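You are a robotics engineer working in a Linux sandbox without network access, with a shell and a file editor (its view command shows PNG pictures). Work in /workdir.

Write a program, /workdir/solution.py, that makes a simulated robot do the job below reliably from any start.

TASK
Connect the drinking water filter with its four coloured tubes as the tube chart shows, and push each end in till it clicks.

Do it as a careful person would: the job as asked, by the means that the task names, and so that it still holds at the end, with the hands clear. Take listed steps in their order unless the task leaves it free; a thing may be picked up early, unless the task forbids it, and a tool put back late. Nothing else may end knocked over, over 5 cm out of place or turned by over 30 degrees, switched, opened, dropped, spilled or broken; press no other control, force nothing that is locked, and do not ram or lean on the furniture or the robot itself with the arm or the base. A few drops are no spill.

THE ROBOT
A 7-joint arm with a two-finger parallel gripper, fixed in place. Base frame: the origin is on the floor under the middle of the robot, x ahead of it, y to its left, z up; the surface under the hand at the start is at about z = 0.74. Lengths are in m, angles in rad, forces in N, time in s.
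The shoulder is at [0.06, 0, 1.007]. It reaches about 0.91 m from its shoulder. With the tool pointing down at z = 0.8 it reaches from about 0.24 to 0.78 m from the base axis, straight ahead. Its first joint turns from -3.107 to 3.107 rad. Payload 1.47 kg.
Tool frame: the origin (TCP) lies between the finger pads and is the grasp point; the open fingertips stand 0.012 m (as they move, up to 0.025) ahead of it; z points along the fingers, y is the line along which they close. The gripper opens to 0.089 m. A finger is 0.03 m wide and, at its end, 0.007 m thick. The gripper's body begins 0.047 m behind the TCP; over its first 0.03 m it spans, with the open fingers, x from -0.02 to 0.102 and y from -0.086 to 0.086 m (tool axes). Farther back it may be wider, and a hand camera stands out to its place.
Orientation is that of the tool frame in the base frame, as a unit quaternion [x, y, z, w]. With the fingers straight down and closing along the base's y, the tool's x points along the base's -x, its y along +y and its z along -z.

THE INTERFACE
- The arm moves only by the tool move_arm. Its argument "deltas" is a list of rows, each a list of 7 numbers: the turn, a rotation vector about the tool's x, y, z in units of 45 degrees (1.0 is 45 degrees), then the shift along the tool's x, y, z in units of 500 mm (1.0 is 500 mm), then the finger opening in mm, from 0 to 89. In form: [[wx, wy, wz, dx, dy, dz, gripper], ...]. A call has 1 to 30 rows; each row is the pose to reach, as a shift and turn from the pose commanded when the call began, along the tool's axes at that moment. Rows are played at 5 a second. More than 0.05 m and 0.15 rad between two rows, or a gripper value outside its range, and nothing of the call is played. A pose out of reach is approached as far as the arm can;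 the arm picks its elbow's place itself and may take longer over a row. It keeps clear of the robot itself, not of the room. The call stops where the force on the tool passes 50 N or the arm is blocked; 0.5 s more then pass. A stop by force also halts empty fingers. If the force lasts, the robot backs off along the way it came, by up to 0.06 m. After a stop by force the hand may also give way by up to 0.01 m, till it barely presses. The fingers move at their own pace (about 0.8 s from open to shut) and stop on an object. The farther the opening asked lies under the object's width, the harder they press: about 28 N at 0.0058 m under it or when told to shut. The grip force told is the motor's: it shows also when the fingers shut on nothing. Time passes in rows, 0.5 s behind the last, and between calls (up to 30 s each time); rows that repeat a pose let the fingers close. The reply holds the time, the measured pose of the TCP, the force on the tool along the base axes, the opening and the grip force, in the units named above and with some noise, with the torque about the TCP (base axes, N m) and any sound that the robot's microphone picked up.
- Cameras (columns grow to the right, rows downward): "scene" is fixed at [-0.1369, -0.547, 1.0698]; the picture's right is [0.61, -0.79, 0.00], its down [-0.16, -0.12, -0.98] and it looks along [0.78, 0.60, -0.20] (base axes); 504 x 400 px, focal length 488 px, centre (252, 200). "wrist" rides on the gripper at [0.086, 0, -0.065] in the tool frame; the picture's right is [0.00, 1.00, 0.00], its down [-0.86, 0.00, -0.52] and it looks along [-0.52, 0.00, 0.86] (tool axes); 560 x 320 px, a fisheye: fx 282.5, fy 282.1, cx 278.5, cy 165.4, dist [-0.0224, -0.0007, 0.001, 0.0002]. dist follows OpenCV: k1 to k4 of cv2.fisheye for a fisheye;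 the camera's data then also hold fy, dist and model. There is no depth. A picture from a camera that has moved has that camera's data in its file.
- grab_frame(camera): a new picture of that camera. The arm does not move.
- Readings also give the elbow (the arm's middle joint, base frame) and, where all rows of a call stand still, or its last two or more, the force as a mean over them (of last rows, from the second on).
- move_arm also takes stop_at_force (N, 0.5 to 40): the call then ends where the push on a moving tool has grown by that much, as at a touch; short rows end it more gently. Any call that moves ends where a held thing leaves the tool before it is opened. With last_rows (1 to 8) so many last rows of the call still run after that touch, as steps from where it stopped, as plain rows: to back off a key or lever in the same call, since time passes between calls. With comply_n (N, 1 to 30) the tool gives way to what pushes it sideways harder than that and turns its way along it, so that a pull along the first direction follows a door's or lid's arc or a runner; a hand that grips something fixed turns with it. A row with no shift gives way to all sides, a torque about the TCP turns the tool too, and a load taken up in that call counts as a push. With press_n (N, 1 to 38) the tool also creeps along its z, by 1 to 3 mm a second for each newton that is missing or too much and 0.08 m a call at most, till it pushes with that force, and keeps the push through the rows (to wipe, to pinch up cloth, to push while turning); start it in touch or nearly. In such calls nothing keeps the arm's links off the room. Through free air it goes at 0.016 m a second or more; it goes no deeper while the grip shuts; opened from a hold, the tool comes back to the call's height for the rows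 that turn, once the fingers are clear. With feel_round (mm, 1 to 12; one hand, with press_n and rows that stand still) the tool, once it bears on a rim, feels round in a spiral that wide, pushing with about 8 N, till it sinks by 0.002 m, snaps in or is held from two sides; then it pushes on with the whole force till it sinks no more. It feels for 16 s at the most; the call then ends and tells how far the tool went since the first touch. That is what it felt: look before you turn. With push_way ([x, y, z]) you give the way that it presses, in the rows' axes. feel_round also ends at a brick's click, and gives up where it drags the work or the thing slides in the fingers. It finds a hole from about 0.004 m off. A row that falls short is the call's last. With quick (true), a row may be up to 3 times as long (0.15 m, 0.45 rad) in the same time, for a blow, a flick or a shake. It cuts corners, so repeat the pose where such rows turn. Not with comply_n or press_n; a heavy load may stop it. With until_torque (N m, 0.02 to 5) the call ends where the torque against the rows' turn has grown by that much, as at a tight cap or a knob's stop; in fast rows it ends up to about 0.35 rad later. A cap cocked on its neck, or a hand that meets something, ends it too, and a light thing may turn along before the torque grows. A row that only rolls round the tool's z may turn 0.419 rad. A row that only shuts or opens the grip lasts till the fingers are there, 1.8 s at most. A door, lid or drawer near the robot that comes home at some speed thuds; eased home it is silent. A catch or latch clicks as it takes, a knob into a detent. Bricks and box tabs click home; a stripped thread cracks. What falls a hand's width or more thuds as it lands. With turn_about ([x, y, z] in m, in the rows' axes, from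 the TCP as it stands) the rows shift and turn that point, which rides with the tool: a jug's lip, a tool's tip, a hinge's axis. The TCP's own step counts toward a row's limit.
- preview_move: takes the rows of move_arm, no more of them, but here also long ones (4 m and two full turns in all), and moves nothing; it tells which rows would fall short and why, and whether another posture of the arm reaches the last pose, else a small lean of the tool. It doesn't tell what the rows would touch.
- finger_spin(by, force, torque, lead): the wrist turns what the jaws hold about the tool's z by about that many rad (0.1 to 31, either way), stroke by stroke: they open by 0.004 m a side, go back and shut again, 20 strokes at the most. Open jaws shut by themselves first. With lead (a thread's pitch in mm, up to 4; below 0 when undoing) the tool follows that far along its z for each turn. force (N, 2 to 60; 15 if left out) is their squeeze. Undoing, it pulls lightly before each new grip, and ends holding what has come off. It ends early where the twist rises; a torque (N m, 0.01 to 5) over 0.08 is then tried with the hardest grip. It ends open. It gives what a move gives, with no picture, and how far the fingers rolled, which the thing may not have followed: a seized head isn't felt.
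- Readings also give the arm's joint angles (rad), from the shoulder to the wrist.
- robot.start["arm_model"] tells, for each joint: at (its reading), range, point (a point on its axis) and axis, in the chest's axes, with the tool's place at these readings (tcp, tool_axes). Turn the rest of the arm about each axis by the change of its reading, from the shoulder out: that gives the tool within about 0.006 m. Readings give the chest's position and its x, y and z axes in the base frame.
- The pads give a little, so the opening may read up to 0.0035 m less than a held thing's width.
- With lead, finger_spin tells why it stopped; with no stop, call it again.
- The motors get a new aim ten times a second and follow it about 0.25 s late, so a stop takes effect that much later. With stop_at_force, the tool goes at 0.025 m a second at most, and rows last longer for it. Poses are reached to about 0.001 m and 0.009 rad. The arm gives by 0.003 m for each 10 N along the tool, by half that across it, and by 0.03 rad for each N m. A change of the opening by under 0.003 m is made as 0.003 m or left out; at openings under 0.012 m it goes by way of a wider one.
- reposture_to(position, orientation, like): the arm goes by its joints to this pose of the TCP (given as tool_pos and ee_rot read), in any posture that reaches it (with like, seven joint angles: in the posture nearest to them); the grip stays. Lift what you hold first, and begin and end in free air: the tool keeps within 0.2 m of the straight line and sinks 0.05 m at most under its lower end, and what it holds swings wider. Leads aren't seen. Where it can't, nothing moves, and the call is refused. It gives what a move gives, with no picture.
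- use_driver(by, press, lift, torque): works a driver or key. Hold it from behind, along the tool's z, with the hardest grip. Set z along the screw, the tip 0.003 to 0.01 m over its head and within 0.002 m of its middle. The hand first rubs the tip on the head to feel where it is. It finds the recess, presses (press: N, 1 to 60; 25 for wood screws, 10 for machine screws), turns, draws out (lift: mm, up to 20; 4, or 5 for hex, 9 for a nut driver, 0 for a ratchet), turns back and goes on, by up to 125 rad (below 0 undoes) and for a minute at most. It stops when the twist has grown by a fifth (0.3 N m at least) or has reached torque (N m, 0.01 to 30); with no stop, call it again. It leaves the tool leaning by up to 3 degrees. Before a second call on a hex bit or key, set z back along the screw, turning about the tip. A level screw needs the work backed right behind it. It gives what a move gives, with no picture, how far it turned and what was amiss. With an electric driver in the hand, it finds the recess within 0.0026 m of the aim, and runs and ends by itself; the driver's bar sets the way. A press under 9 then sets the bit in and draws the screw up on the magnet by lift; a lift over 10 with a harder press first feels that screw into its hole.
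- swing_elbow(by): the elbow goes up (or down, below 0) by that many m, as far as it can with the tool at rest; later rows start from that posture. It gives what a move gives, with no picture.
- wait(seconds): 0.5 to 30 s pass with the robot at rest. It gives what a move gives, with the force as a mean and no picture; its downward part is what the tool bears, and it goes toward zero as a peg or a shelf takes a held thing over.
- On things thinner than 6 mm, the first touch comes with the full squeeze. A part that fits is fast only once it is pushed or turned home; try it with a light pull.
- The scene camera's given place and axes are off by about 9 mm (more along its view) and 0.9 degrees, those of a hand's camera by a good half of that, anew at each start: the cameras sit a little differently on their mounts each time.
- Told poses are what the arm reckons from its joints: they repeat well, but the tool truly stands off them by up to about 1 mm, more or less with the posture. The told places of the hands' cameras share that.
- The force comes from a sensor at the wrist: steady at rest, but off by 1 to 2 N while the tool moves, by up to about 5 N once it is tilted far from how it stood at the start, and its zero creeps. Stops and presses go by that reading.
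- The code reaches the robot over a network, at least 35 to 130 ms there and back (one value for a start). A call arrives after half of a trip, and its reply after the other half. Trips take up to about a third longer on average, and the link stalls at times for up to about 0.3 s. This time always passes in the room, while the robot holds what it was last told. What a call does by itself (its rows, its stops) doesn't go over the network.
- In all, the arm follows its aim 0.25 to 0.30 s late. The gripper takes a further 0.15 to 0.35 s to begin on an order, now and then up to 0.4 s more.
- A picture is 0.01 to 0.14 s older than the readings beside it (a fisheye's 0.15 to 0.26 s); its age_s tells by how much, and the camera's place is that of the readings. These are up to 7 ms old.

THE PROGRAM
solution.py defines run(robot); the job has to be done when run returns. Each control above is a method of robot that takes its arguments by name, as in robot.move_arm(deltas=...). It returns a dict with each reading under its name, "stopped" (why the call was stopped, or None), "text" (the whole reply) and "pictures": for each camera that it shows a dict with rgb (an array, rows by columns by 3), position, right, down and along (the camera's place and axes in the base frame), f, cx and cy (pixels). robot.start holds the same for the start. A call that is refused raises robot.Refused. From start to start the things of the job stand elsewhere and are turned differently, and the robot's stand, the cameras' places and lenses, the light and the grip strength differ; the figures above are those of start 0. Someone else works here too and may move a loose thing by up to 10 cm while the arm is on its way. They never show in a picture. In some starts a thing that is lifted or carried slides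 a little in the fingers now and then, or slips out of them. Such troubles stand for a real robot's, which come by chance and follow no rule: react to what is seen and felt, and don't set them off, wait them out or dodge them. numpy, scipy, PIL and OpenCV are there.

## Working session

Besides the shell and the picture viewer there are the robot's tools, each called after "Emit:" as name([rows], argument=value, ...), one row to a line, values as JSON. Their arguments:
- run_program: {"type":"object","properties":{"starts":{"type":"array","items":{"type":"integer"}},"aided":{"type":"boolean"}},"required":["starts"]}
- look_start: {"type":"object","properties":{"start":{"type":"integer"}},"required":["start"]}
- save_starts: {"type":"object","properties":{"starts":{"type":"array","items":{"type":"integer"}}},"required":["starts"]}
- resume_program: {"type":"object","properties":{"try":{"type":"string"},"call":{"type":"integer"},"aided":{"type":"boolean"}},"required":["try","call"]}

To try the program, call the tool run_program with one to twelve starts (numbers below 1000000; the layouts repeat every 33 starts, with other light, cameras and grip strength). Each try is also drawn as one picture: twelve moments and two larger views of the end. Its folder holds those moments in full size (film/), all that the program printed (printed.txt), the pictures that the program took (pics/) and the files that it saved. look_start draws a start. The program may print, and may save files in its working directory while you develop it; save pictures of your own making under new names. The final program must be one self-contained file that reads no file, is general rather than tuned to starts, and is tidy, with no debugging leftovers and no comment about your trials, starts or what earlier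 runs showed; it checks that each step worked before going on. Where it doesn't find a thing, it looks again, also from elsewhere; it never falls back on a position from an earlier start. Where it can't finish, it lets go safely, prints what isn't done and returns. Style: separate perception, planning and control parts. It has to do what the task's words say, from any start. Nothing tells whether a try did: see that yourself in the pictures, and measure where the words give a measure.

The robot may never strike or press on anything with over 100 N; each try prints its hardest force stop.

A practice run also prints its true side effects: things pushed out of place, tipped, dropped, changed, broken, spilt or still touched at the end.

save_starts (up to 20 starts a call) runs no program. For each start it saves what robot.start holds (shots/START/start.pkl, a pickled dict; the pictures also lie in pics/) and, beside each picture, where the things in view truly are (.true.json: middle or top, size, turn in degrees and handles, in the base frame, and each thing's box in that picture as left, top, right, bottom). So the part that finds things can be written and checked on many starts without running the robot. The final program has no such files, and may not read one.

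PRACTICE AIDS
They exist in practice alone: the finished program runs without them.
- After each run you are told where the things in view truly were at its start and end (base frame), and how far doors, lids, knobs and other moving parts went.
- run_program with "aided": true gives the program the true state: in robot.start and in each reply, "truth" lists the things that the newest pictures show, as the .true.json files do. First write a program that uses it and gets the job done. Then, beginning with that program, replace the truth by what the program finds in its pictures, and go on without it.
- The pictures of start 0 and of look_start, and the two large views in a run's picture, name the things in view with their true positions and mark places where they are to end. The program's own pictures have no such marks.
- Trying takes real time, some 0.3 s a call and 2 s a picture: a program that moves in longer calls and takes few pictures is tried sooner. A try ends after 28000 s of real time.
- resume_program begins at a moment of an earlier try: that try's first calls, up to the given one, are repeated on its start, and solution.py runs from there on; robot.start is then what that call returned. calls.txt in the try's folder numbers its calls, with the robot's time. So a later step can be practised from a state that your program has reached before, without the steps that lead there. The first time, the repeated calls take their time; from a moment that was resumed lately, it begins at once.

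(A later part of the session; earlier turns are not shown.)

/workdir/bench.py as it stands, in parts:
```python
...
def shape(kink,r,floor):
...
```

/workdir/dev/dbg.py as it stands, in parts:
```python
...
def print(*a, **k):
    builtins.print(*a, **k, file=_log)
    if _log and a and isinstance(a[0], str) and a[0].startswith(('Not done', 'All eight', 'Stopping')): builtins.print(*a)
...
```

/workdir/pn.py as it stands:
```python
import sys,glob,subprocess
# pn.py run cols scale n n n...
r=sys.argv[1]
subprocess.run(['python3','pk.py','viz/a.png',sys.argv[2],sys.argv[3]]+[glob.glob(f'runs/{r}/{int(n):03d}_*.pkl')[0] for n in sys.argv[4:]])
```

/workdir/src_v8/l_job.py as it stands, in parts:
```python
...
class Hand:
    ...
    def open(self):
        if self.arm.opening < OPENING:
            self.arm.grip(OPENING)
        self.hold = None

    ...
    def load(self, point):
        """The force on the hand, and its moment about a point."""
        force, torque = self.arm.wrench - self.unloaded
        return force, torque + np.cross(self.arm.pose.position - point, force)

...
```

Emit:
run_program(starts=[40,53,58,49,60,61,55,59,33,29,32,45], aided=true)

```text
start 40: the program ran to its end; ended at 866 s after 388 calls; force stops 0; side effects: none; picture: runs/027_start40/film.png
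truly, at the start (base frame, m): red tube middle [0.659, -0.262, 0.744]; red tube end middle [0.568, -0.305, 0.747], turned -52.0 degrees; red tube end middle [0.595, -0.34, 0.747], turned -52.0 degrees; yellow tube middle [0.516, 0.417, 0.744]; yellow tube end middle [0.397, 0.366, 0.747], turned -57.0 degrees; yellow tube end middle [0.42, 0.329, 0.747], turned -57.0 degrees; green tube middle [0.538, -0.145, 0.745]; green tube end middle [0.45, -0.053, 0.747], turned -101.0 degrees; green tube end middle [0.441, -0.096, 0.747], turned -101.0 degrees; blue tube middle [0.613, 0.566, 0.744]; blue tube end middle [0.522, 0.525, 0.747], turned -53.0 degrees; blue tube end middle [0.548, 0.49, 0.747], turned -53.0 degrees; drinking water filter middle [0.618, 0.11, 0.778], turned -91.0 degrees
truly, at the end (base frame, m): red tube middle [0.621, 0.261, 0.91]; red tube end middle [0.693, 0.234, 0.822], turned -131.0 degrees; red tube end middle [0.551, 0.297, 0.822], turned -105.0 degrees; yellow tube middle [0.624, 0.099, 0.91]; yellow tube end middle [0.688, -0.016, 0.823], turned 11.0 degrees; yellow tube end middle [0.621, 0.235, 0.822], turned -97.0 degrees; green tube middle [0.536, 0.104, 0.901]; green tube end middle [0.616, -0.014, 0.822], turned -170.0 degrees; green tube end middle [0.549, 0.236, 0.822], turned -170.0 degrees; blue tube middle [0.617, -0.044, 0.912]; blue tube end middle [0.544, -0.013, 0.822], turned -64.0 degrees; blue tube end middle [0.686, -0.076, 0.822], turned -78.0 degrees; drinking water filter middle [0.618, 0.11, 0.778], turned -91.0 degrees
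All eight ends are home.

start 53: the program ran to its end; ended at 806 s after 367 calls; force stops 0; side effects: none; picture: runs/027_start53/film.png
truly, at the start (base frame, m): red tube middle [0.511, -0.292, 0.744]; red tube end middle [0.412, -0.272, 0.747], turned -88.0 degrees; red tube end middle [0.413, -0.316, 0.747], turned -89.0 degrees; yellow tube middle [0.566, 0.318, 0.744]; yellow tube end middle [0.436, 0.319, 0.747], turned -80.0 degrees; yellow tube end middle [0.443, 0.276, 0.747], turned -82.0 degrees; green tube middle [0.465, -0.206, 0.753]; green tube end middle [0.381, -0.149, 0.747], turned -61.0 degrees; green tube end middle [0.402, -0.188, 0.747], turned -60.0 degrees; blue tube middle [0.659, 0.373, 0.747]; blue tube end middle [0.564, 0.347, 0.753], turned -61.0 degrees; blue tube end middle [0.574, 0.32, 0.748], turned -69.0 degrees
truly, at the end (base frame, m): red tube middle [0.582, 0.152, 0.911]; red tube end middle [0.654, 0.127, 0.822], turned -121.0 degrees; red tube end middle [0.51, 0.183, 0.822], turned -114.0 degrees; yellow tube middle [0.595, -0.008, 0.913]; yellow tube end middle [0.661, -0.122, 0.822], turned -3.0 degrees; yellow tube end middle [0.583, 0.125, 0.822], turned -102.0 degrees; green tube middle [0.513, -0.016, 0.873]; green tube end middle [0.511, 0.123, 0.822], turned 179.0 degrees; green tube end middle [0.589, -0.124, 0.823], turned -176.0 degrees; blue tube middle [0.589, -0.154, 0.904]; blue tube end middle [0.518, -0.126, 0.822], turned 104.0 degrees; blue tube end middle [0.662, -0.182, 0.822], turned 65.0 degrees; drinking water filter middle [0.586, 0.001, 0.778], turned -89.0 degrees
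All eight ends are home.

start 58: the program ran to its end; ended at 857 s after 390 calls; force stops 0; side effects: none; picture: runs/027_start58/film.png
truly, at the start (base frame, m): red tube middle [0.498, -0.435, 0.748]; red tube end middle [0.402, -0.401, 0.747], turned -93.0 degrees; red tube end middle [0.399, -0.445, 0.747], turned -93.0 degrees; yellow tube middle [0.517, 0.146, 0.744]; yellow tube end middle [0.39, 0.153, 0.747], turned -90.0 degrees; yellow tube end middle [0.39, 0.109, 0.747], turned -90.0 degrees; green tube middle [0.617, -0.425, 0.744]; green tube end middle [0.49, -0.401, 0.747], turned -91.0 degrees; green tube end middle [0.489, -0.445, 0.747], turned -91.0 degrees; blue tube middle [0.636, 0.301, 0.744]; blue tube end middle [0.544, 0.341, 0.747], turned -101.0 degrees; blue tube end middle [0.535, 0.298, 0.747], turned -101.0 degrees; drinking water filter middle [0.594, -0.104, 0.778], turned -96.0 degrees
truly, at the end (base frame, m): red tube middle [0.607, 0.045, 0.91]; red tube end middle [0.679, 0.013, 0.822], turned -150.0 degrees; red tube end middle [0.542, 0.088, 0.822], turned -134.0 degrees; yellow tube middle [0.601, -0.115, 0.91]; yellow tube end middle [0.608, 0.02, 0.822], turned 39.0 degrees; yellow tube end middle [0.653, -0.235, 0.822], turned 158.0 degrees; green tube middle [0.562, -0.102, 0.929]; green tube end middle [0.536, 0.028, 0.822], turned 180.0 degrees; green tube end middle [0.581, -0.228, 0.822], turned -160.0 degrees; blue tube middle [0.583, -0.253, 0.906]; blue tube end middle [0.647, -0.295, 0.822], turned 48.0 degrees; blue tube end middle [0.51, -0.221, 0.822], turned 0.0 degrees; drinking water filter middle [0.594, -0.104, 0.778], turned -96.0 degrees
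All eight ends are home.

start 49: the program ran to its end; ended at 1800 s after 707 calls; force stops 0; side effects: none; picture: runs/027_start49/film.png
truly, at the start (base frame, m): red tube middle [0.472, -0.364, 0.744]; red tube end middle [0.372, -0.35, 0.747], turned -86.0 degrees; red tube end middle [0.376, -0.394, 0.747], turned -86.0 degrees; yellow tube middle [0.479, 0.173, 0.744]; yellow tube end middle [0.372, 0.15, 0.747], turned -95.0 degrees; yellow tube end middle [0.368, 0.106, 0.747], turned -95.0 degrees; green tube middle [0.468, -0.238, 0.751]; green tube end middle [0.4, -0.175, 0.747], turned -64.0 degrees; green tube end middle [0.419, -0.214, 0.747], turned -63.0 degrees; blue tube middle [0.514, 0.276, 0.744]; blue tube end middle [0.421, 0.314, 0.747], turned -99.0 degrees; blue tube end middle [0.414, 0.27, 0.747], turned -99.0 degrees
truly, at the end (base frame, m): red tube middle [0.593, 0.1, 0.912]; red tube end middle [0.664, 0.073, 0.822], turned -149.0 degrees; red tube end middle [0.521, 0.132, 0.822], turned -145.0 degrees; yellow tube middle [0.617, -0.06, 0.921]; yellow tube end middle [0.665, -0.177, 0.822], turned 76.0 degrees; yellow tube end middle [0.593, 0.072, 0.822], turned -134.0 degrees; green tube middle [0.454, 0.065, 0.843]; green tube end middle [0.472, 0.026, 0.755], turned 134.0 degrees; green tube end middle [0.521, 0.073, 0.822], turned -170.0 degrees; blue tube middle [0.594, -0.206, 0.912]; blue tube end middle [0.522, -0.178, 0.822], turned -67.0 degrees; blue tube end middle [0.665, -0.237, 0.822], turned -87.0 degrees; drinking water filter middle [0.593, -0.052, 0.778], turned -90.0 degrees; tube chart middle [0.836, 0.041, 0.873], turned -88.0 degrees
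Stopping: cap ['green tube in CARBON OUT']

start 60: the program ran to its end; ended at 841 s after 372 calls; force stops 0; side effects: none; picture: runs/027_start60/film.png
truly, at the start (base frame, m): red tube middle [0.568, -0.306, 0.744]; red tube end middle [0.468, -0.317, 0.747], turned -71.0 degrees; red tube end middle [0.482, -0.359, 0.747], turned -71.0 degrees; yellow tube middle [0.498, 0.269, 0.753]; yellow tube end middle [0.393, 0.276, 0.747], turned -110.0 degrees; yellow tube end middle [0.378, 0.235, 0.747], turned -110.0 degrees; green tube middle [0.483, -0.212, 0.745]; green tube end middle [0.411, -0.115, 0.747], turned -84.0 degrees; green tube end middle [0.414, -0.159, 0.747], turned -87.0 degrees; blue tube middle [0.528, 0.346, 0.744]; blue tube end middle [0.429, 0.363, 0.747], turned -87.0 degrees; blue tube end middle [0.431, 0.319, 0.747], turned -87.0 degrees; drinking water filter middle [0.586, 0.043, 0.778], turned -94.0 degrees
truly, at the end (base frame, m): red tube middle [0.596, 0.193, 0.911]; red tube end middle [0.666, 0.163, 0.822], turned -149.0 degrees; red tube end middle [0.528, 0.232, 0.822], turned -125.0 degrees; yellow tube middle [0.621, 0.043, 0.912]; yellow tube end middle [0.649, -0.086, 0.822], turned 114.0 degrees; yellow tube end middle [0.595, 0.167, 0.822], turned -89.0 degrees; green tube middle [0.491, 0.035, 0.859]; green tube end middle [0.523, 0.172, 0.822], turned 174.0 degrees; green tube end middle [0.577, -0.081, 0.822], turned 145.0 degrees; blue tube middle [0.576, -0.11, 0.912]; blue tube end middle [0.505, -0.077, 0.822], turned -52.0 degrees; blue tube end middle [0.644, -0.147, 0.822], turned -73.0 degrees; drinking water filter middle [0.586, 0.043, 0.778], turned -94.0 degrees
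All eight ends are home.

start 61: the program ran to its end; ended at 1011 s after 445 calls; force stops 0; side effects: none; picture: runs/027_start61/film.png
truly, at the start (base frame, m): red tube middle [0.66, -0.321, 0.744]; red tube end middle [0.572, -0.272, 0.747], turned -106.0 degrees; red tube end middle [0.559, -0.314, 0.747], turned -106.0 degrees; yellow tube middle [0.46, 0.245, 0.749]; yellow tube end middle [0.394, 0.241, 0.747], turned -129.0 degrees; yellow tube end middle [0.367, 0.206, 0.747], turned -128.0 degrees; green tube middle [0.611, -0.239, 0.744]; green tube end middle [0.485, -0.219, 0.747], turned -95.0 degrees; green tube end middle [0.481, -0.263, 0.747], turned -95.0 degrees; blue tube middle [0.534, 0.376, 0.744]; blue tube end middle [0.441, 0.413, 0.747], turned -99.0 degrees; blue tube end middle [0.434, 0.369, 0.747], turned -99.0 degrees; drinking water filter middle [0.581, 0.051, 0.778], turned -95.0 degrees
truly, at the end (base frame, m): red tube middle [0.593, 0.198, 0.911]; red tube end middle [0.663, 0.169, 0.822], turned -171.0 degrees; red tube end middle [0.526, 0.241, 0.822], turned -121.0 degrees; yellow tube middle [0.651, 0.045, 0.881]; yellow tube end middle [0.642, -0.08, 0.822], turned 113.0 degrees; yellow tube end middle [0.592, 0.175, 0.822], turned -116.0 degrees; green tube middle [0.564, 0.056, 0.924]; green tube end middle [0.521, 0.181, 0.822], turned 177.0 degrees; green tube end middle [0.57, -0.073, 0.822], turned -146.0 degrees; blue tube middle [0.57, -0.102, 0.913]; blue tube end middle [0.499, -0.068, 0.823], turned -53.0 degrees; blue tube end middle [0.636, -0.14, 0.822], turned -65.0 degrees; drinking water filter middle [0.581, 0.051, 0.778], turned -95.0 degrees
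All eight ends are home.

start 55: the program ran to its end; ended at 859 s after 389 calls; force stops 0; side effects: none; picture: runs/027_start55/film.png
truly, at the start (base frame, m): red tube middle [0.582, -0.344, 0.744]; red tube end middle [0.482, -0.353, 0.747], turned -72.0 degrees; red tube end middle [0.495, -0.395, 0.747], turned -72.0 degrees; yellow tube middle [0.802, 0.214, 0.744]; yellow tube end middle [0.7, 0.244, 0.747], turned -126.0 degrees; yellow tube end middle [0.674, 0.209, 0.747], turned -126.0 degrees; green tube middle [0.571, -0.262, 0.755]; green tube end middle [0.45, -0.216, 0.747], turned -97.0 degrees; green tube end middle [0.446, -0.259, 0.747], turned -97.0 degrees; blue tube middle [0.54, 0.203, 0.744]; blue tube end middle [0.441, 0.224, 0.747], turned -89.0 degrees; blue tube end middle [0.442, 0.18, 0.747], turned -89.0 degrees; drinking water filter middle [0.61, -0.054, 0.778], turned -92.0 degrees
truly, at the end (base frame, m): red tube middle [0.616, 0.099, 0.911]; red tube end middle [0.686, 0.069, 0.822], turned -125.0 degrees; red tube end middle [0.546, 0.134, 0.822], turned -128.0 degrees; yellow tube middle [0.648, -0.052, 0.921]; yellow tube end middle [0.615, 0.071, 0.822], turned -107.0 degrees; yellow tube end middle [0.676, -0.181, 0.822], turned 79.0 degrees; green tube middle [0.594, -0.054, 0.923]; green tube end middle [0.604, -0.178, 0.822], turned 24.0 degrees; green tube end middle [0.543, 0.074, 0.822], turned -10.0 degrees; blue tube middle [0.605, -0.207, 0.912]; blue tube end middle [0.533, -0.176, 0.822], turned -69.0 degrees; blue tube end middle [0.674, -0.241, 0.822], turned -79.0 degrees; drinking water filter middle [0.61, -0.054, 0.778], turned -92.0 degrees
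All eight ends are home.

start 59: the program ran to its end; ended at 922 s after 401 calls; force stops 0; side effects: none; picture: runs/027_start59/film.png
truly, at the start (base frame, m): red tube middle [0.621, -0.292, 0.744]; red tube end middle [0.521, -0.3, 0.747], turned -73.0 degrees; red tube end middle [0.534, -0.342, 0.747], turned -73.0 degrees; yellow tube middle [0.71, 0.343, 0.744]; yellow tube end middle [0.581, 0.349, 0.747], turned -83.0 degrees; yellow tube end middle [0.586, 0.305, 0.747], turned -83.0 degrees; green tube middle [0.538, -0.169, 0.746]; green tube end middle [0.437, -0.105, 0.747], turned -73.0 degrees; green tube end middle [0.45, -0.147, 0.747], turned -72.0 degrees; blue tube middle [0.675, 0.452, 0.744]; blue tube end middle [0.585, 0.496, 0.747], turned -103.0 degrees; blue tube end middle [0.575, 0.454, 0.747], turned -103.0 degrees
truly, at the end (base frame, m): red tube middle [0.651, 0.199, 0.911]; red tube end middle [0.724, 0.177, 0.822], turned -135.0 degrees; red tube end middle [0.578, 0.231, 0.822], turned -120.0 degrees; yellow tube middle [0.663, 0.039, 0.913]; yellow tube end middle [0.734, -0.073, 0.822], turned 9.0 degrees; yellow tube end middle [0.652, 0.173, 0.822], turned -111.0 degrees; green tube middle [0.58, 0.027, 0.884]; green tube end middle [0.58, 0.17, 0.822], turned -159.0 degrees; green tube end middle [0.662, -0.076, 0.822], turned -176.0 degrees; blue tube middle [0.664, -0.104, 0.912]; blue tube end middle [0.59, -0.079, 0.822], turned -65.0 degrees; blue tube end middle [0.736, -0.133, 0.822], turned -78.0 degrees; drinking water filter middle [0.657, 0.049, 0.778], turned -88.0 degrees
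All eight ends are home.

start 33: the program ran to its end; ended at 1106 s after 469 calls; force stops 5, the hardest at 119 N; side effects: purifier chart on the floor; picture: runs/027_start33/film.png
truly, at the start (base frame, m): red tube middle [0.707, -0.275, 0.744]; red tube end middle [0.609, -0.3, 0.747], turned -63.0 degrees; red tube end middle [0.629, -0.339, 0.747], turned -63.0 degrees; yellow tube middle [0.745, 0.319, 0.746]; yellow tube end middle [0.623, 0.365, 0.748], turned -100.0 degrees; yellow tube end middle [0.616, 0.319, 0.748], turned -103.0 degrees; green tube middle [0.618, -0.199, 0.744]; green tube end middle [0.486, -0.211, 0.747], turned -61.0 degrees; green tube end middle [0.507, -0.25, 0.747], turned -61.0 degrees; blue tube middle [0.561, 0.492, 0.744]; blue tube end middle [0.461, 0.481, 0.747], turned -71.0 degrees; blue tube end middle [0.475, 0.44, 0.747], turned -71.0 degrees; drinking water filter middle [0.552, 0.044, 0.778], turned -89.0 degrees
truly, at the end (base frame, m): red tube middle [0.548, 0.196, 0.91]; red tube end middle [0.621, 0.171, 0.822], turned -110.0 degrees; red tube end middle [0.476, 0.227, 0.822], turned -105.0 degrees; yellow tube middle [0.605, 0.045, 0.896]; yellow tube end middle [0.549, 0.169, 0.822], turned -178.0 degrees; yellow tube end middle [0.627, -0.079, 0.822], turned 171.0 degrees; green tube middle [0.491, 0.033, 0.918]; green tube end middle [0.477, 0.167, 0.822], turned -177.0 degrees; green tube end middle [0.555, -0.08, 0.822], turned -178.0 degrees; blue tube middle [0.558, -0.108, 0.912]; blue tube end middle [0.483, -0.083, 0.822], turned -63.0 degrees; blue tube end middle [0.628, -0.139, 0.822], turned -68.0 degrees; drinking water filter middle [0.552, 0.044,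 0.778], turned -89.0 degrees
All eight ends are home.

start 29: the program ran to its end; ended at 989 s after 411 calls; force stops 0; side effects: none; picture: runs/027_start29/film.png
truly, at the start (base frame, m): red tube middle [0.569, -0.301, 0.744]; red tube end middle [0.482, -0.246, 0.747], turned -96.0 degrees; red tube end middle [0.477, -0.29, 0.747], turned -96.0 degrees; yellow tube middle [0.595, 0.2, 0.757]; yellow tube end middle [0.493, 0.273, 0.748], turned -118.0 degrees; yellow tube end middle [0.471, 0.235, 0.748], turned -120.0 degrees; green tube middle [0.757, -0.313, 0.744]; green tube end middle [0.639, -0.258, 0.747], turned -105.0 degrees; green tube end middle [0.627, -0.301, 0.747], turned -105.0 degrees; blue tube middle [0.58, 0.305, 0.744]; blue tube end middle [0.514, 0.38, 0.747], turned -126.0 degrees; blue tube end middle [0.488, 0.345, 0.747], turned -126.0 degrees; drinking water filter middle [0.637, 0.011, 0.778], turned -92.0 degrees
truly, at the end (base frame, m): red tube middle [0.636, 0.155, 0.902]; red tube end middle [0.712, 0.134, 0.822], turned 2.0 degrees; red tube end middle [0.57, 0.198, 0.822], turned -76.0 degrees; yellow tube middle [0.654, -0.006, 0.921]; yellow tube end middle [0.706, -0.115, 0.822], turned 141.0 degrees; yellow tube end middle [0.64, 0.136, 0.822], turned -78.0 degrees; green tube middle [0.608, 0.01, 0.927]; green tube end middle [0.568, 0.137, 0.823], turned 173.0 degrees; green tube end middle [0.634, -0.114, 0.822], turned -153.0 degrees; blue tube middle [0.635, -0.143, 0.912]; blue tube end middle [0.562, -0.112, 0.822], turned -62.0 degrees; blue tube end middle [0.704, -0.176, 0.822], turned -89.0 degrees; drinking water filter middle [0.637, 0.011, 0.778], turned -91.0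 degrees
All eight ends are home.

start 32: the program ran to its end; ended at 923 s after 406 calls; force stops 0; side effects: none; picture: runs/027_start32/film.png
truly, at the start (base frame, m): red tube middle [0.553, -0.446, 0.744]; red tube end middle [0.475, -0.382, 0.747], turned -117.0 degrees; red tube end middle [0.455, -0.422, 0.747], turned -117.0 degrees; yellow tube middle [0.713, 0.328, 0.744]; yellow tube end middle [0.585, 0.303, 0.747], turned -69.0 degrees; yellow tube end middle [0.601, 0.262, 0.747], turned -69.0 degrees; green tube middle [0.674, -0.32, 0.744]; green tube end middle [0.552, -0.274, 0.747], turned -101.0 degrees; green tube end middle [0.544, -0.317, 0.747], turned -101.0 degrees; blue tube middle [0.505, 0.285, 0.744]; blue tube end middle [0.435, 0.356, 0.747], turned -123.0 degrees; blue tube end middle [0.411, 0.319, 0.747], turned -123.0 degrees; drinking water filter middle [0.548, -0.004, 0.778], turned -87.0 degrees
truly, at the end (base frame, m): red tube middle [0.539, 0.149, 0.911]; red tube end middle [0.612, 0.126, 0.822], turned -121.0 degrees; red tube end middle [0.465, 0.177, 0.822], turned -125.0 degrees; yellow tube middle [0.553, -0.011, 0.912]; yellow tube end middle [0.54, 0.121, 0.822], turned 43.0 degrees; yellow tube end middle [0.627, -0.124, 0.822], turned 160.0 degrees; green tube middle [0.519, -0.006, 0.929]; green tube end middle [0.468, 0.117, 0.822], turned -159.0 degrees; green tube end middle [0.555, -0.128, 0.822], turned -135.0 degrees; blue tube middle [0.559, -0.155, 0.913]; blue tube end middle [0.483, -0.133, 0.823], turned -61.0 degrees; blue tube end middle [0.63, -0.184, 0.822], turned -71.0 degrees; drinking water filter middle [0.548, -0.004, 0.778], turned -87.0 degrees
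All eight ends are home.

start 45: the program ran to its end; ended at 757 s after 358 calls; force stops 0; side effects: none; picture: runs/027_start45/film.png
truly, at the start (base frame, m): red tube middle [0.641, -0.484, 0.744]; red tube end middle [0.56, -0.425, 0.747], turned -113.0 degrees; red tube end middle [0.542, -0.465, 0.747], turned -113.0 degrees; yellow tube middle [0.558, 0.094, 0.779]; yellow tube end middle [0.443, 0.134, 0.747], turned -96.0 degrees; yellow tube end middle [0.438, 0.091, 0.747], turned -96.0 degrees; green tube middle [0.531, -0.267, 0.744]; green tube end middle [0.414, -0.206, 0.747], turned -85.0 degrees; green tube end middle [0.418, -0.25, 0.747], turned -85.0 degrees; blue tube middle [0.624, 0.26, 0.744]; blue tube end middle [0.525, 0.243, 0.747], turned -67.0 degrees; blue tube end middle [0.542, 0.202, 0.747], turned -67.0 degrees; drinking water filter middle [0.674, -0.049, 0.778], turned -90.0 degrees
truly, at the end (base frame, m): red tube middle [0.675, 0.103, 0.911]; red tube end middle [0.746, 0.077, 0.822], turned -137.0 degrees; red tube end middle [0.603, 0.136, 0.822], turned -119.0 degrees; yellow tube middle [0.746, -0.034, 0.917]; yellow tube end middle [0.746, -0.173, 0.822], turned -173.0 degrees; yellow tube end middle [0.675, 0.076, 0.822], turned 89.0 degrees; green tube middle [0.6, -0.063, 0.904]; green tube end middle [0.603, 0.076, 0.822], turned -166.0 degrees; green tube end middle [0.674, -0.173, 0.822], turned 164.0 degrees; blue tube middle [0.676, -0.201, 0.912]; blue tube end middle [0.603, -0.174, 0.822], turned -68.0 degrees; blue tube end middle [0.746, -0.233, 0.822], turned -82.0 degrees; drinking water filter middle [0.674, -0.049, 0.778], turned -90.0 degrees
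All eight ends are home.
```

```bash
cd /workdir && python lg.py 027_start33 0 420 n | cut -c1-200 | head -70
```

```text
  20 p6cal 25 0.4 0.88 [-1.7 0.4 -1.3 -3.4 -9.2 1.2] [0.5519 0.0449 0.8163 0.0228]
  32 p8 END found2 yellow m0.80 [0.6102 0.3211 0.7482] e [-0.5 0.9 0.2] tilt 91
  32 p8 move [((1.2), 85, ([167., 5., 0.]), ([0.624, 0.318, 0.769])), None]
  48 p9 drag 8
  85 p9The yellow tube: it is caught on the way.
 t=93.3 [0.4316 0.392 0.8976] [167 4 -1] q [0.2 0.4 0.6 1.8 -0.2 1. -2.] el 1.26  stopped in row 8: the force on the tool passed its limit at 119 N (the readings are from
 122 p15 END found2 yellow m0.84 [0.4189 0.6107 0.7493] e [0.2 0.3 0.1] tilt 92
 122 p15 plan 32.0 3.2 lean 53 [141. 37. 0.] -1
 122 p15 move [((1.8), 65, ([141., 25., 0.]), ([0.437, 0.596, 0.771])), None]
 t=129.2 [0.4367 0.5935 0.7775] [145 25 0] q [0.6 1.2 0.7 0.9 -0.3 1.2 -1.6] el 1.07 the forearm leant on something, up to 17 N  stopped in row 5: the arm was blocked (fo
 t=130.5 [0.4371 0.5937 0.7759] [145 25 0] q [0.6 1.2 0.7 0.9 -0.3 1.2 -1.6] el 1.06 the forearm leant on something, up to 29 N  stopped in row 3: the arm was blocked
 130 p16The yellow tube: something is in the fingers' way.
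 t=144.4 [0.4286 0.6014 0.8884] [165 -10 -2] q [0.7 1. 0.7 1. -0.7 1.3 -1.5] el 1.14  stopped in row 18: the force on the tool passed its limit at 98 N (the readings are 
 144 p17 RESISTS
 t=154.3 [0.3768 0.5121 1.0013] [164 -7 -5] q [1. 0.3 0.1 1.5 -0.1 1.2 -1.8] el 1.27  stopped in row 7: the force on the tool passed its limit at 62 N (the readings are f
 154 p17 RESISTS
 t=159.2 [0.4304 0.5215 0.8972] [130 12 -1] q [0.9 0.6 0. 1.5 0.2 1. -1.5] el 1.22  stopped in row 9: the force on the tool passed its limit at 51 N (the readings are fro
 159 p18 RESISTS
 t=167.5 [0.4494 0.5337 0.9042] [126 34 -6] q [0.7 0.6 0.2 1.6 0.6 0.9 -1.7] el 1.22  stopped in row 10: the force on the tool passed its limit at 59 N (the readings are 
 168 p18 RESISTS
 182 p22 END found3 yellow m0.80 [0.5218 0.5279 0.7504] e [-0.8 1.1 -0.2] tilt 86
 182 p22 move [((1.9), 85, ([-74., 1., 10.]), ([0.514, 0.539, 0.772])), None]
 191 p23 drag 0
 t=211.4 [0.2553 -0.3656 1.0917] [91 -1 0] q [1.3 -1.6 -0.6 1.8 -1.4 2.6 -1.6] el 1.04 heard: thud 
 241 p25 END found2 yellow m0.78 [0.2511 -0.1597 0.7537] e [0.6 -1. -0.3] tilt 105
 241 p25 plan 4.3 0.6 lean 39 [85. 62. 0.] -1
 252 p26 drag 0
 266 p27 areas [0. 258.]
 266 p27 first CARBON IN -45 -1
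 288 p28 touch [0. 0.] 3.9
 307 p29 PLUGGED yellow CARBON IN 1 0.0015000000000000005
 325 p32 traced 3 566
 t=337.4 [0.526 0.2736 0.861] [180 -39 0] q [0.1 0.2 0.5 2.3 -1.4 0.4 -1.3] el 1.28 heard: thud, thud 
 343 p36The yellow tube: its free end was not found.
 366 p40 traced 3 498
 379 p42 END found3 yellow m0.80 [0.6516 0.5007 0.7466] e [-0.6 1.4 -0.2] tilt 89
 379 p42 retraced 314
 379 p42 cost ((6.8), (3.1))
 379 p42 second SEDIMENT OUT 6.8 3.1 lean 52 [80. 38. 0.] round -145 to -158 wide 0.0
```

View /workdir/runs/027_start33/film.png

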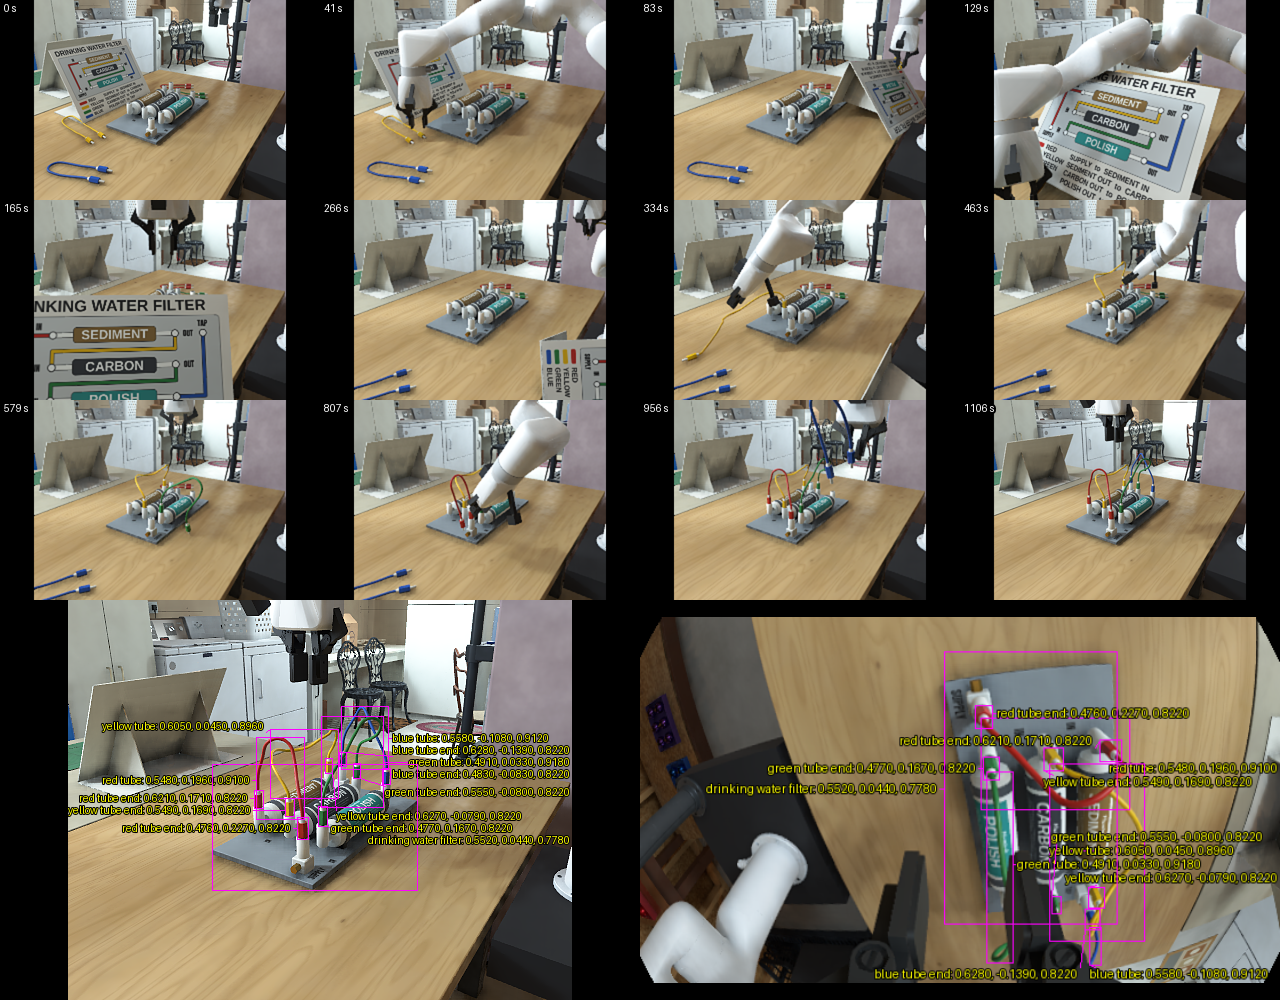

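```bash
cd /workdir && ls runs/027_start33/*.pkl | head -16; python pn.py 027_start33 2 1.4 2 7 8 9; python lg.py 027_start33 40 95 | cut -c1-220; cat pk.py
```

```text
runs/027_start33/001_overviews_wrist.pkl
runs/027_start33/002_survey_wrist.pkl
runs/027_start33/003_survey_wrist.pkl
runs/027_start33/004_survey_wrist.pkl
runs/027_start33/005_survey_wrist.pkl
runs/027_start33/006_survey_wrist.pkl
runs/027_start33/007_locate_wrist.pkl
runs/027_start33/008_locate_wrist.pkl
runs/027_start33/009_take_wrist.pkl
runs/027_start33/010_overviews_wrist.pkl
runs/027_start33/011_locate_wrist.pkl
runs/027_start33/012_locate_wrist.pkl
runs/027_start33/013_places_to_look_wrist.pkl
runs/027_start33/014_locate_wrist.pkl
runs/027_start33/015_locate_wrist.pkl
runs/027_start33/016_take_wrist.pkl
 t=40.8 [0.6156 0.3313 0.8129] [129 7 0] err [0. 0.3 -0.1] F [-0.3, 0.1, -0.3] w 0.0308 q [0.1 0.9 0.7 1.3 -0.5 1.1 -1.5] el 1.16
 t=43.0 [0.6246 0.3184 0.8089] [167 5 0] err [0.1 0.4 0.4] F [-0.1, 0.0, -0.2] w 0.0308 q [0. 1. 0.7 1.2 -0.6 1.2 -2.1] el 1.14
 pic 9 take
 END take yellow m0.87 [0.6115 0.3207 0.7474] az+90 -103 tilt 90.0 err [0.8 0.5 -0.6] true yaw -103.0 tilt 91
 t=45.6 [0.6258 0.3173 0.7686] [167 5 0] err [-0. -0.1 0.2] F [0.2, 0.0, 0.0] w 0.0308 q [0.1 1. 0.7 1.2 -0.6 1.1 -2.1] el 1.12
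 t=47.4 [0.6258 0.3173 0.7686] [167 5 0] err [-0. -0.1 0.2] F [0.2, -0.1, 0.1] w 0.0164 q [0.1 1. 0.7 1.2 -0.6 1.1 -2.1] el 1.12
 t=48.4 [0.626 0.3171 0.7739] [167 5 0] err [0.2 -0.3 0.5] F [0.8, 0.0, -0.4] w 0.0164 q [0.1 1. 0.7 1.2 -0.6 1.2 -2.1] el 1.12
 drag 8
 t=69.8 [0.4395 0.3887 1.0723] [167 0 0] err [0.1 0.2 -0.1] F [0.4, -0.5, -1.9] w 0.0164 q [-0. 0.4 1.1 1.4 -0.3 1.5 -1.9] el 1.27
 lay [0.2661 -0.3617 0.7474] [0.2615 -0.1617 0.7474]
 t=75.1 [0.266 -0.3741 1.0721] [91 0 0] err [-0.4 0.3 -0.3] F [0.2, 0.6, -1.8] w 0.0168 q [-0.5 -0.2 -0.5 1.9 -0.1 1.4 -2.6] el 1.30
 t=82.8 [0.2653 -0.2793 0.9353] [91 2 0] err [3.4 -102.9 146.7] F [1.7, -2.3, 0.3] w 0.0168 q [-0.5 -0.4 -0.5 2.5 -0.2 1.1 -2.4] el 1.30 stopped in row 8: TOUCH
 t=84.6 [0.2645 -0.2713 0.9248] [91 2 0] err [2.6 -94.9 136.2] F [2.2, -3.5, 1.5] w 0.0168 q [-0.4 -0.4 -0.5 2.5 -0.2 1. -2.4] el 1.29 stopped in row 2: TOUCH
The yellow tube: it is caught on the way.
 t=91.3 [0.4405 0.3871 1.0802] [167 1 -1] err [1.1 -1.4 7.8] F [0.2, -0.3, -1.4] w 0.0164 q [0.3 0.3 0.6 1.4 -0.1 1.5 -2.] el 1.28
 t=93.3 [0.4316 0.392 0.8976] [167 4 -1] err [-30.3 13.4 84.2] F [0.8, 0.0, 0.0] w 0.0164 q [0.2 0.4 0.6 1.8 -0.2 1. -2.] el 1.26  stopped in row 8: the force on the tool passed its limit at 119 N (the readings are from 
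import sys,glob,pickle,cv2,numpy as np
# pk.py out cols scale files...
out,cols,sc=sys.argv[1],int(sys.argv[2]),float(sys.argv[3])
ims=[]
for f in sys.argv[4:]:
    im=cv2.resize(pickle.load(open(f,'rb'))['pic']['rgb'][...,::-1].copy(),None,fx=sc,fy=sc,interpolation=cv2.INTER_CUBIC)
    cv2.putText(im,f.split('/')[-1][:-4],(3,14),0,0.5,(255,0,255),1); ims.append(im)
h=max(i.shape[0] for i in ims); w=max(i.shape[1] for i in ims); rows=(len(ims)+cols-1)//cols
M=np.zeros((rows*h,cols*w,3),np.uint8)
for k,i in enumerate(ims): M[k//cols*h:k//cols*h+i.shape[0],k%cols*w:k%cols*w+i.shape[1]]=i
cv2.imwrite(out,M)
```

View /workdir/viz/a.png

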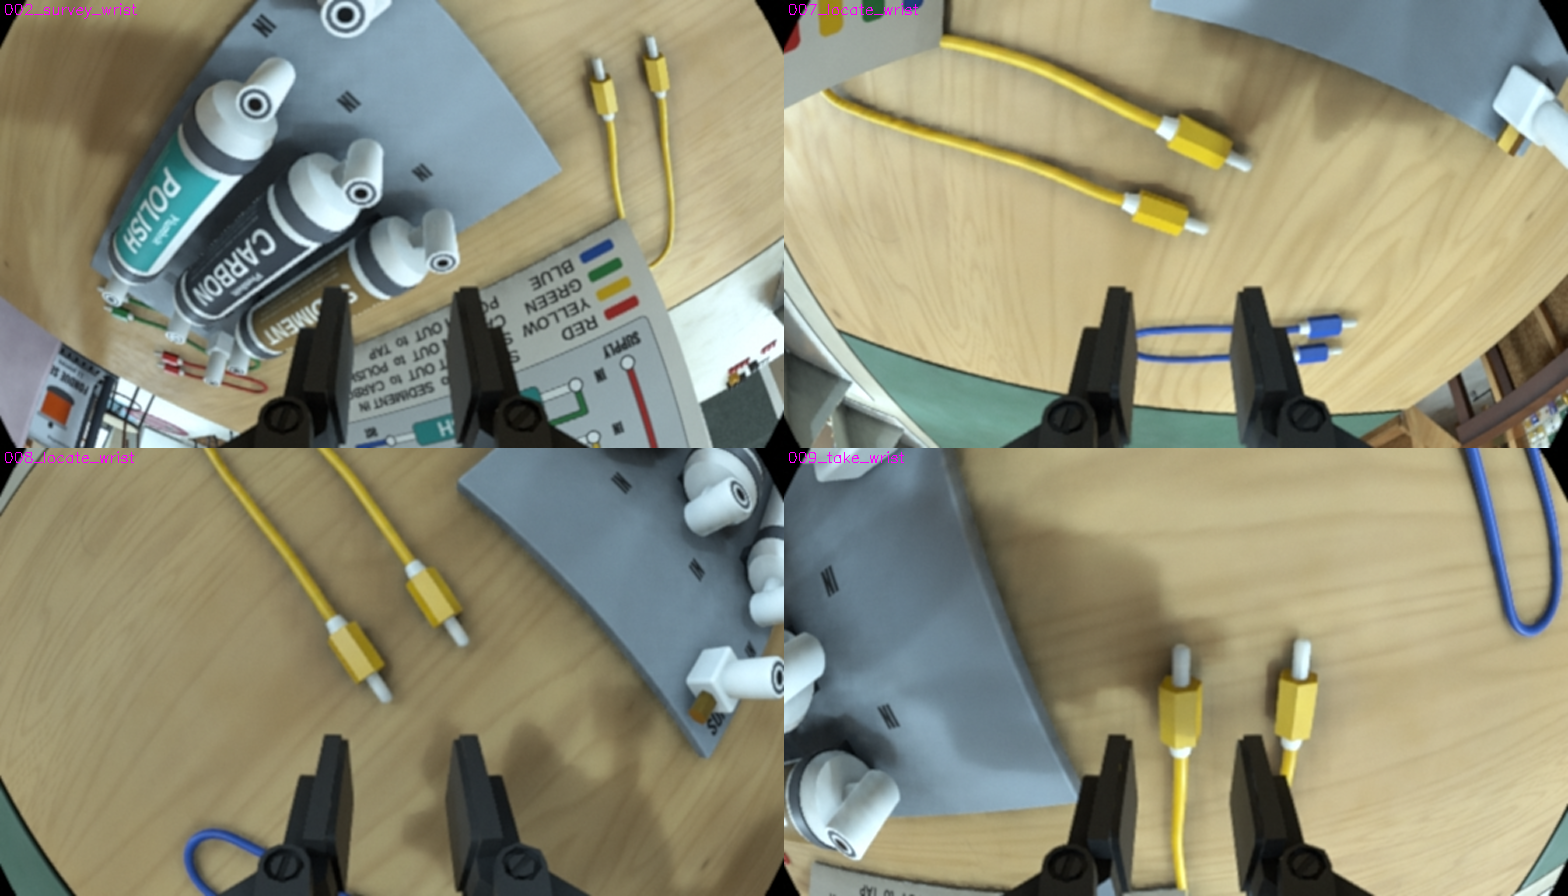

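```bash
cd /workdir && ls runs/027_start33/film | head -30; python - <<'E'
import cv2,glob,pickle,numpy as np
fs=sorted(glob.glob('runs/027_start33/film/*'))
def crop(im,x0,y0,x1,y1,s): return cv2.resize(im[y0:y1,x0:x1],None,fx=s,fy=s,interpolation=cv2.INTER_CUBIC)
ims=[]
a=cv2.imread(fs[0]); print(a.shape)
ims.append(crop(a,30,190,160,300,4))
b=cv2.imread(fs[2]); ims.append(crop(b,370,80,500,190,4))
for n,box in ((2,(400,110,530,220)),(7,(0,0,130,110)),(10,None),(11,None)):
    im=pickle.load(open(glob.glob('runs/027_start33/%03d_*.pkl'%n)[0],'rb'))['pic']['rgb'][...,::-1].copy()
    ims.append(crop(im,*box,4) if box else cv2.resize(im,(520,297)))
M=np.zeros((880,1560,3),np.uint8)
for k,i in enumerate(ims): M[k//3*440:k//3*440+i.shape[0],k%3*520:k%3*520+i.shape[1]]=i
cv2.imwrite('viz/a.png',M)
E
```

```text
00_0s.png
01_41s.png
02_83s.png
03_129s.png
04_165s.png
05_266s.png
06_334s.png
07_463s.png
08_579s.png
09_807s.png
10_956s.png
11_1106s.png
(400, 640, 3)
```

View /workdir/viz/a.png

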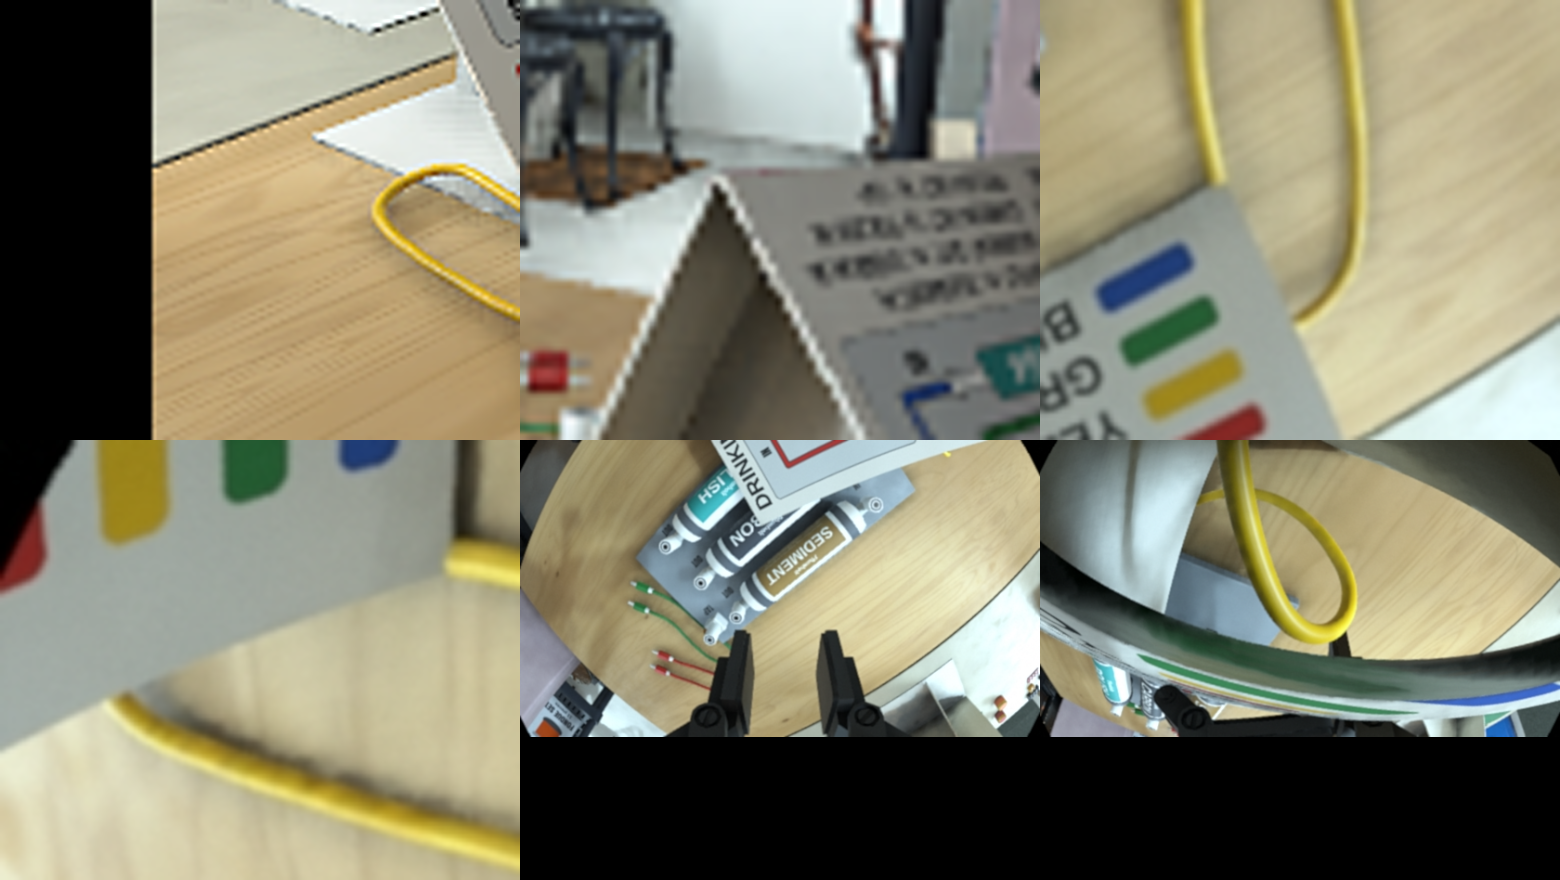

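```bash
cd /workdir && cat dev/e11.py; head -40 runs/027_start33/calls.txt | cut -c1-150; grep -h -A8 '"tube chart"' shots/0/pics/000_scene.true.json | tr -d ' \n' | cut -c1-600; ls runs/027_start33/*.pk | head -3
```

```text
def wide_path(hold, start, plug, top, swing, wide):
    around, azimuth = swing.around, swing.azimuth
    begin = hold.end(start).middle - plug.shoulder
    radius, span = max(np.linalg.norm(begin[:2]), wide), np.linalg.norm(top - plug.shoulder)
    arc = np.sign(around) * max(abs(around) - 0.8 * np.arccos(min(radius / span, 1)), 0)
    points = [radius * heading(azimuth_of(begin) + angle) for angle in np.linspace(0, arc, 2 + int(abs(arc) / 0.2))]
    points = np.concatenate([points, np.linspace(points[-1], top - plug.shoulder, 13)[1:]])
    progress = np.cumsum([0, *np.linalg.norm(np.diff(points, axis=0), axis=1)])
    turned = np.unwrap(np.arctan2(points[:, 1], points[:, 0]))
    turned -= turned[0]
    azimuths = start.angles[0] + turned + (azimuth - start.angles[0] - turned[-1]) * progress / progress[-1]
    azimuths = np.clip(azimuths, *sorted((start.angles[0], azimuth)))
    poses = [start.shifted(UP * 0.02), start.shifted(UP * 0.03 + points[0] - begin * [1, 1, 0]).in_reach()]
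    for point, angle, part in zip(plug.shoulder + points[:-1] + UP * SWING_HEIGHT, azimuths, np.clip(progress / 0.15, 0, 1)):
        beyond = max(np.cos(angle - azimuth_of(point - SHOULDER)), 0)
        pitch = -hold.lean + beyond * (hold.lean + 0.1)
        poses.append(Pose.holding(hold.shoulder, point - UP * 0.09 * (1 - part), [angle, *((1 - part) * start.angles[1:] + [part * pitch, 0])]).in_reach())
    return poses + [Pose.holding(hold.shoulder, top + UP * SWING_HEIGHT, [azimuth, HOVER_PITCH])]

def run(robot):
    arm = Arm(robot); arm.pose.angles[0] = arm.aim.angles[0] = np.radians(-148)
    def snap(tag):
        for cam in ('scene', 'wrist'):
            dbg_pic(arm, robot.grab_frame(camera=cam), np.zeros(6), np.ones(3), tag, cam)
        builtins.print(tag, arm.pose.position.round(3), np.degrees(arm.pose.angles).round(), arm.settled_wrench().round(1).tolist()[0], arm.reply['joint angles'])
    F = Filter([0.5868, 0.0018, 0.8165, 0.0175])
    end = End([0.4241, 0.1215, 0.7565], np.sin(1.007) * heading(np.radians(-166)) - np.cos(1.007) * UP)
    hold = Hold.taken(arm.pose, end)
    path = through(arm.aim, *wide_path(hold, arm.aim, End(F.port('POLISH IN'), -UP), F.port('CARBON OUT'), Swing(0, None, np.radians(110), np.radians(-105)), 0.19))
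    for k, part in enumerate(np.array_split(np.arange(len(path)), 6)):
        ok = arm.feel([path[i] for i in part], 5)
        snap('s%d' % k)
        if not ok: builtins.print('caught'); break
1 2.6 s move_arm
2 2.7 s grab_frame
3 5.9 s move_arm
4 6.0 s grab_frame
5 10.2 s move_arm
6 10.3 s grab_frame
7 13.2 s move_arm
8 13.2 s grab_frame
9 16.1 s move_arm
10 16.1 s grab_frame
11 20.4 s move_arm
12 20.4 s grab_frame
13 23.2 s move_arm
14 26.2 s reposture_to
15 28.8 s move_arm
16 28.9 s grab_frame
17 32.2 s move_arm
18 32.3 s grab_frame
19 40.8 s move_arm
20 43.0 s move_arm
21 43.1 s grab_frame
22 45.6 s move_arm
23 47.4 s move_arm
24 48.4 s move_arm
25 69.8 s move_arm
26 75.1 s move_arm
27 82.8 s move_arm
28 84.6 s move_arm
29 91.3 s move_arm
30 93.3 s move_arm
31 95.3 s move_arm
32 99.7 s move_arm
33 102.8 s move_arm
34 102.9 s grab_frame
35 107.2 s move_arm
36 107.2 s grab_frame
37 110.6 s move_arm
38 110.6 s grab_frame
39 114.2 s move_arm
40 114.3 s grab_frame
{"time_s":0.0,"things":[{"name":"redtube","centre":[0.707,-0.275,0.744],"corners":[[0.767,-0.261,0.743],[0.748,-0.234,0.743],[0.632,-0.288,0.747],[0.652,-0.327,0.747]],"top_z":0.748,"box":[395,268,433,293]},{"name":"redtubeend","centre":[0.609,-0.3,0.747],"size":[0.017,0.015,0.041],"yaw":-63.0,"tilt":90,"foot_top_z":[0.74,0.755],"box":[400,290,412,306]},{"name":"redtubeend","centre":[0.629,-0.339,0.747],"size":[0.017,0.015,0.041],"yaw":-63.0,"tilt":90,"foot_top_z":[0.74,0.755],"box":[427,292,440,308]},{"name":"yellowtube","centre":[0.745,0.319,0.746],"corners":[[0.832,0.325,0.746],[0.648,0.36,
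runs/027_start33/state01.pk
runs/027_start33/state02.pk
runs/027_start33/state03.pk
```

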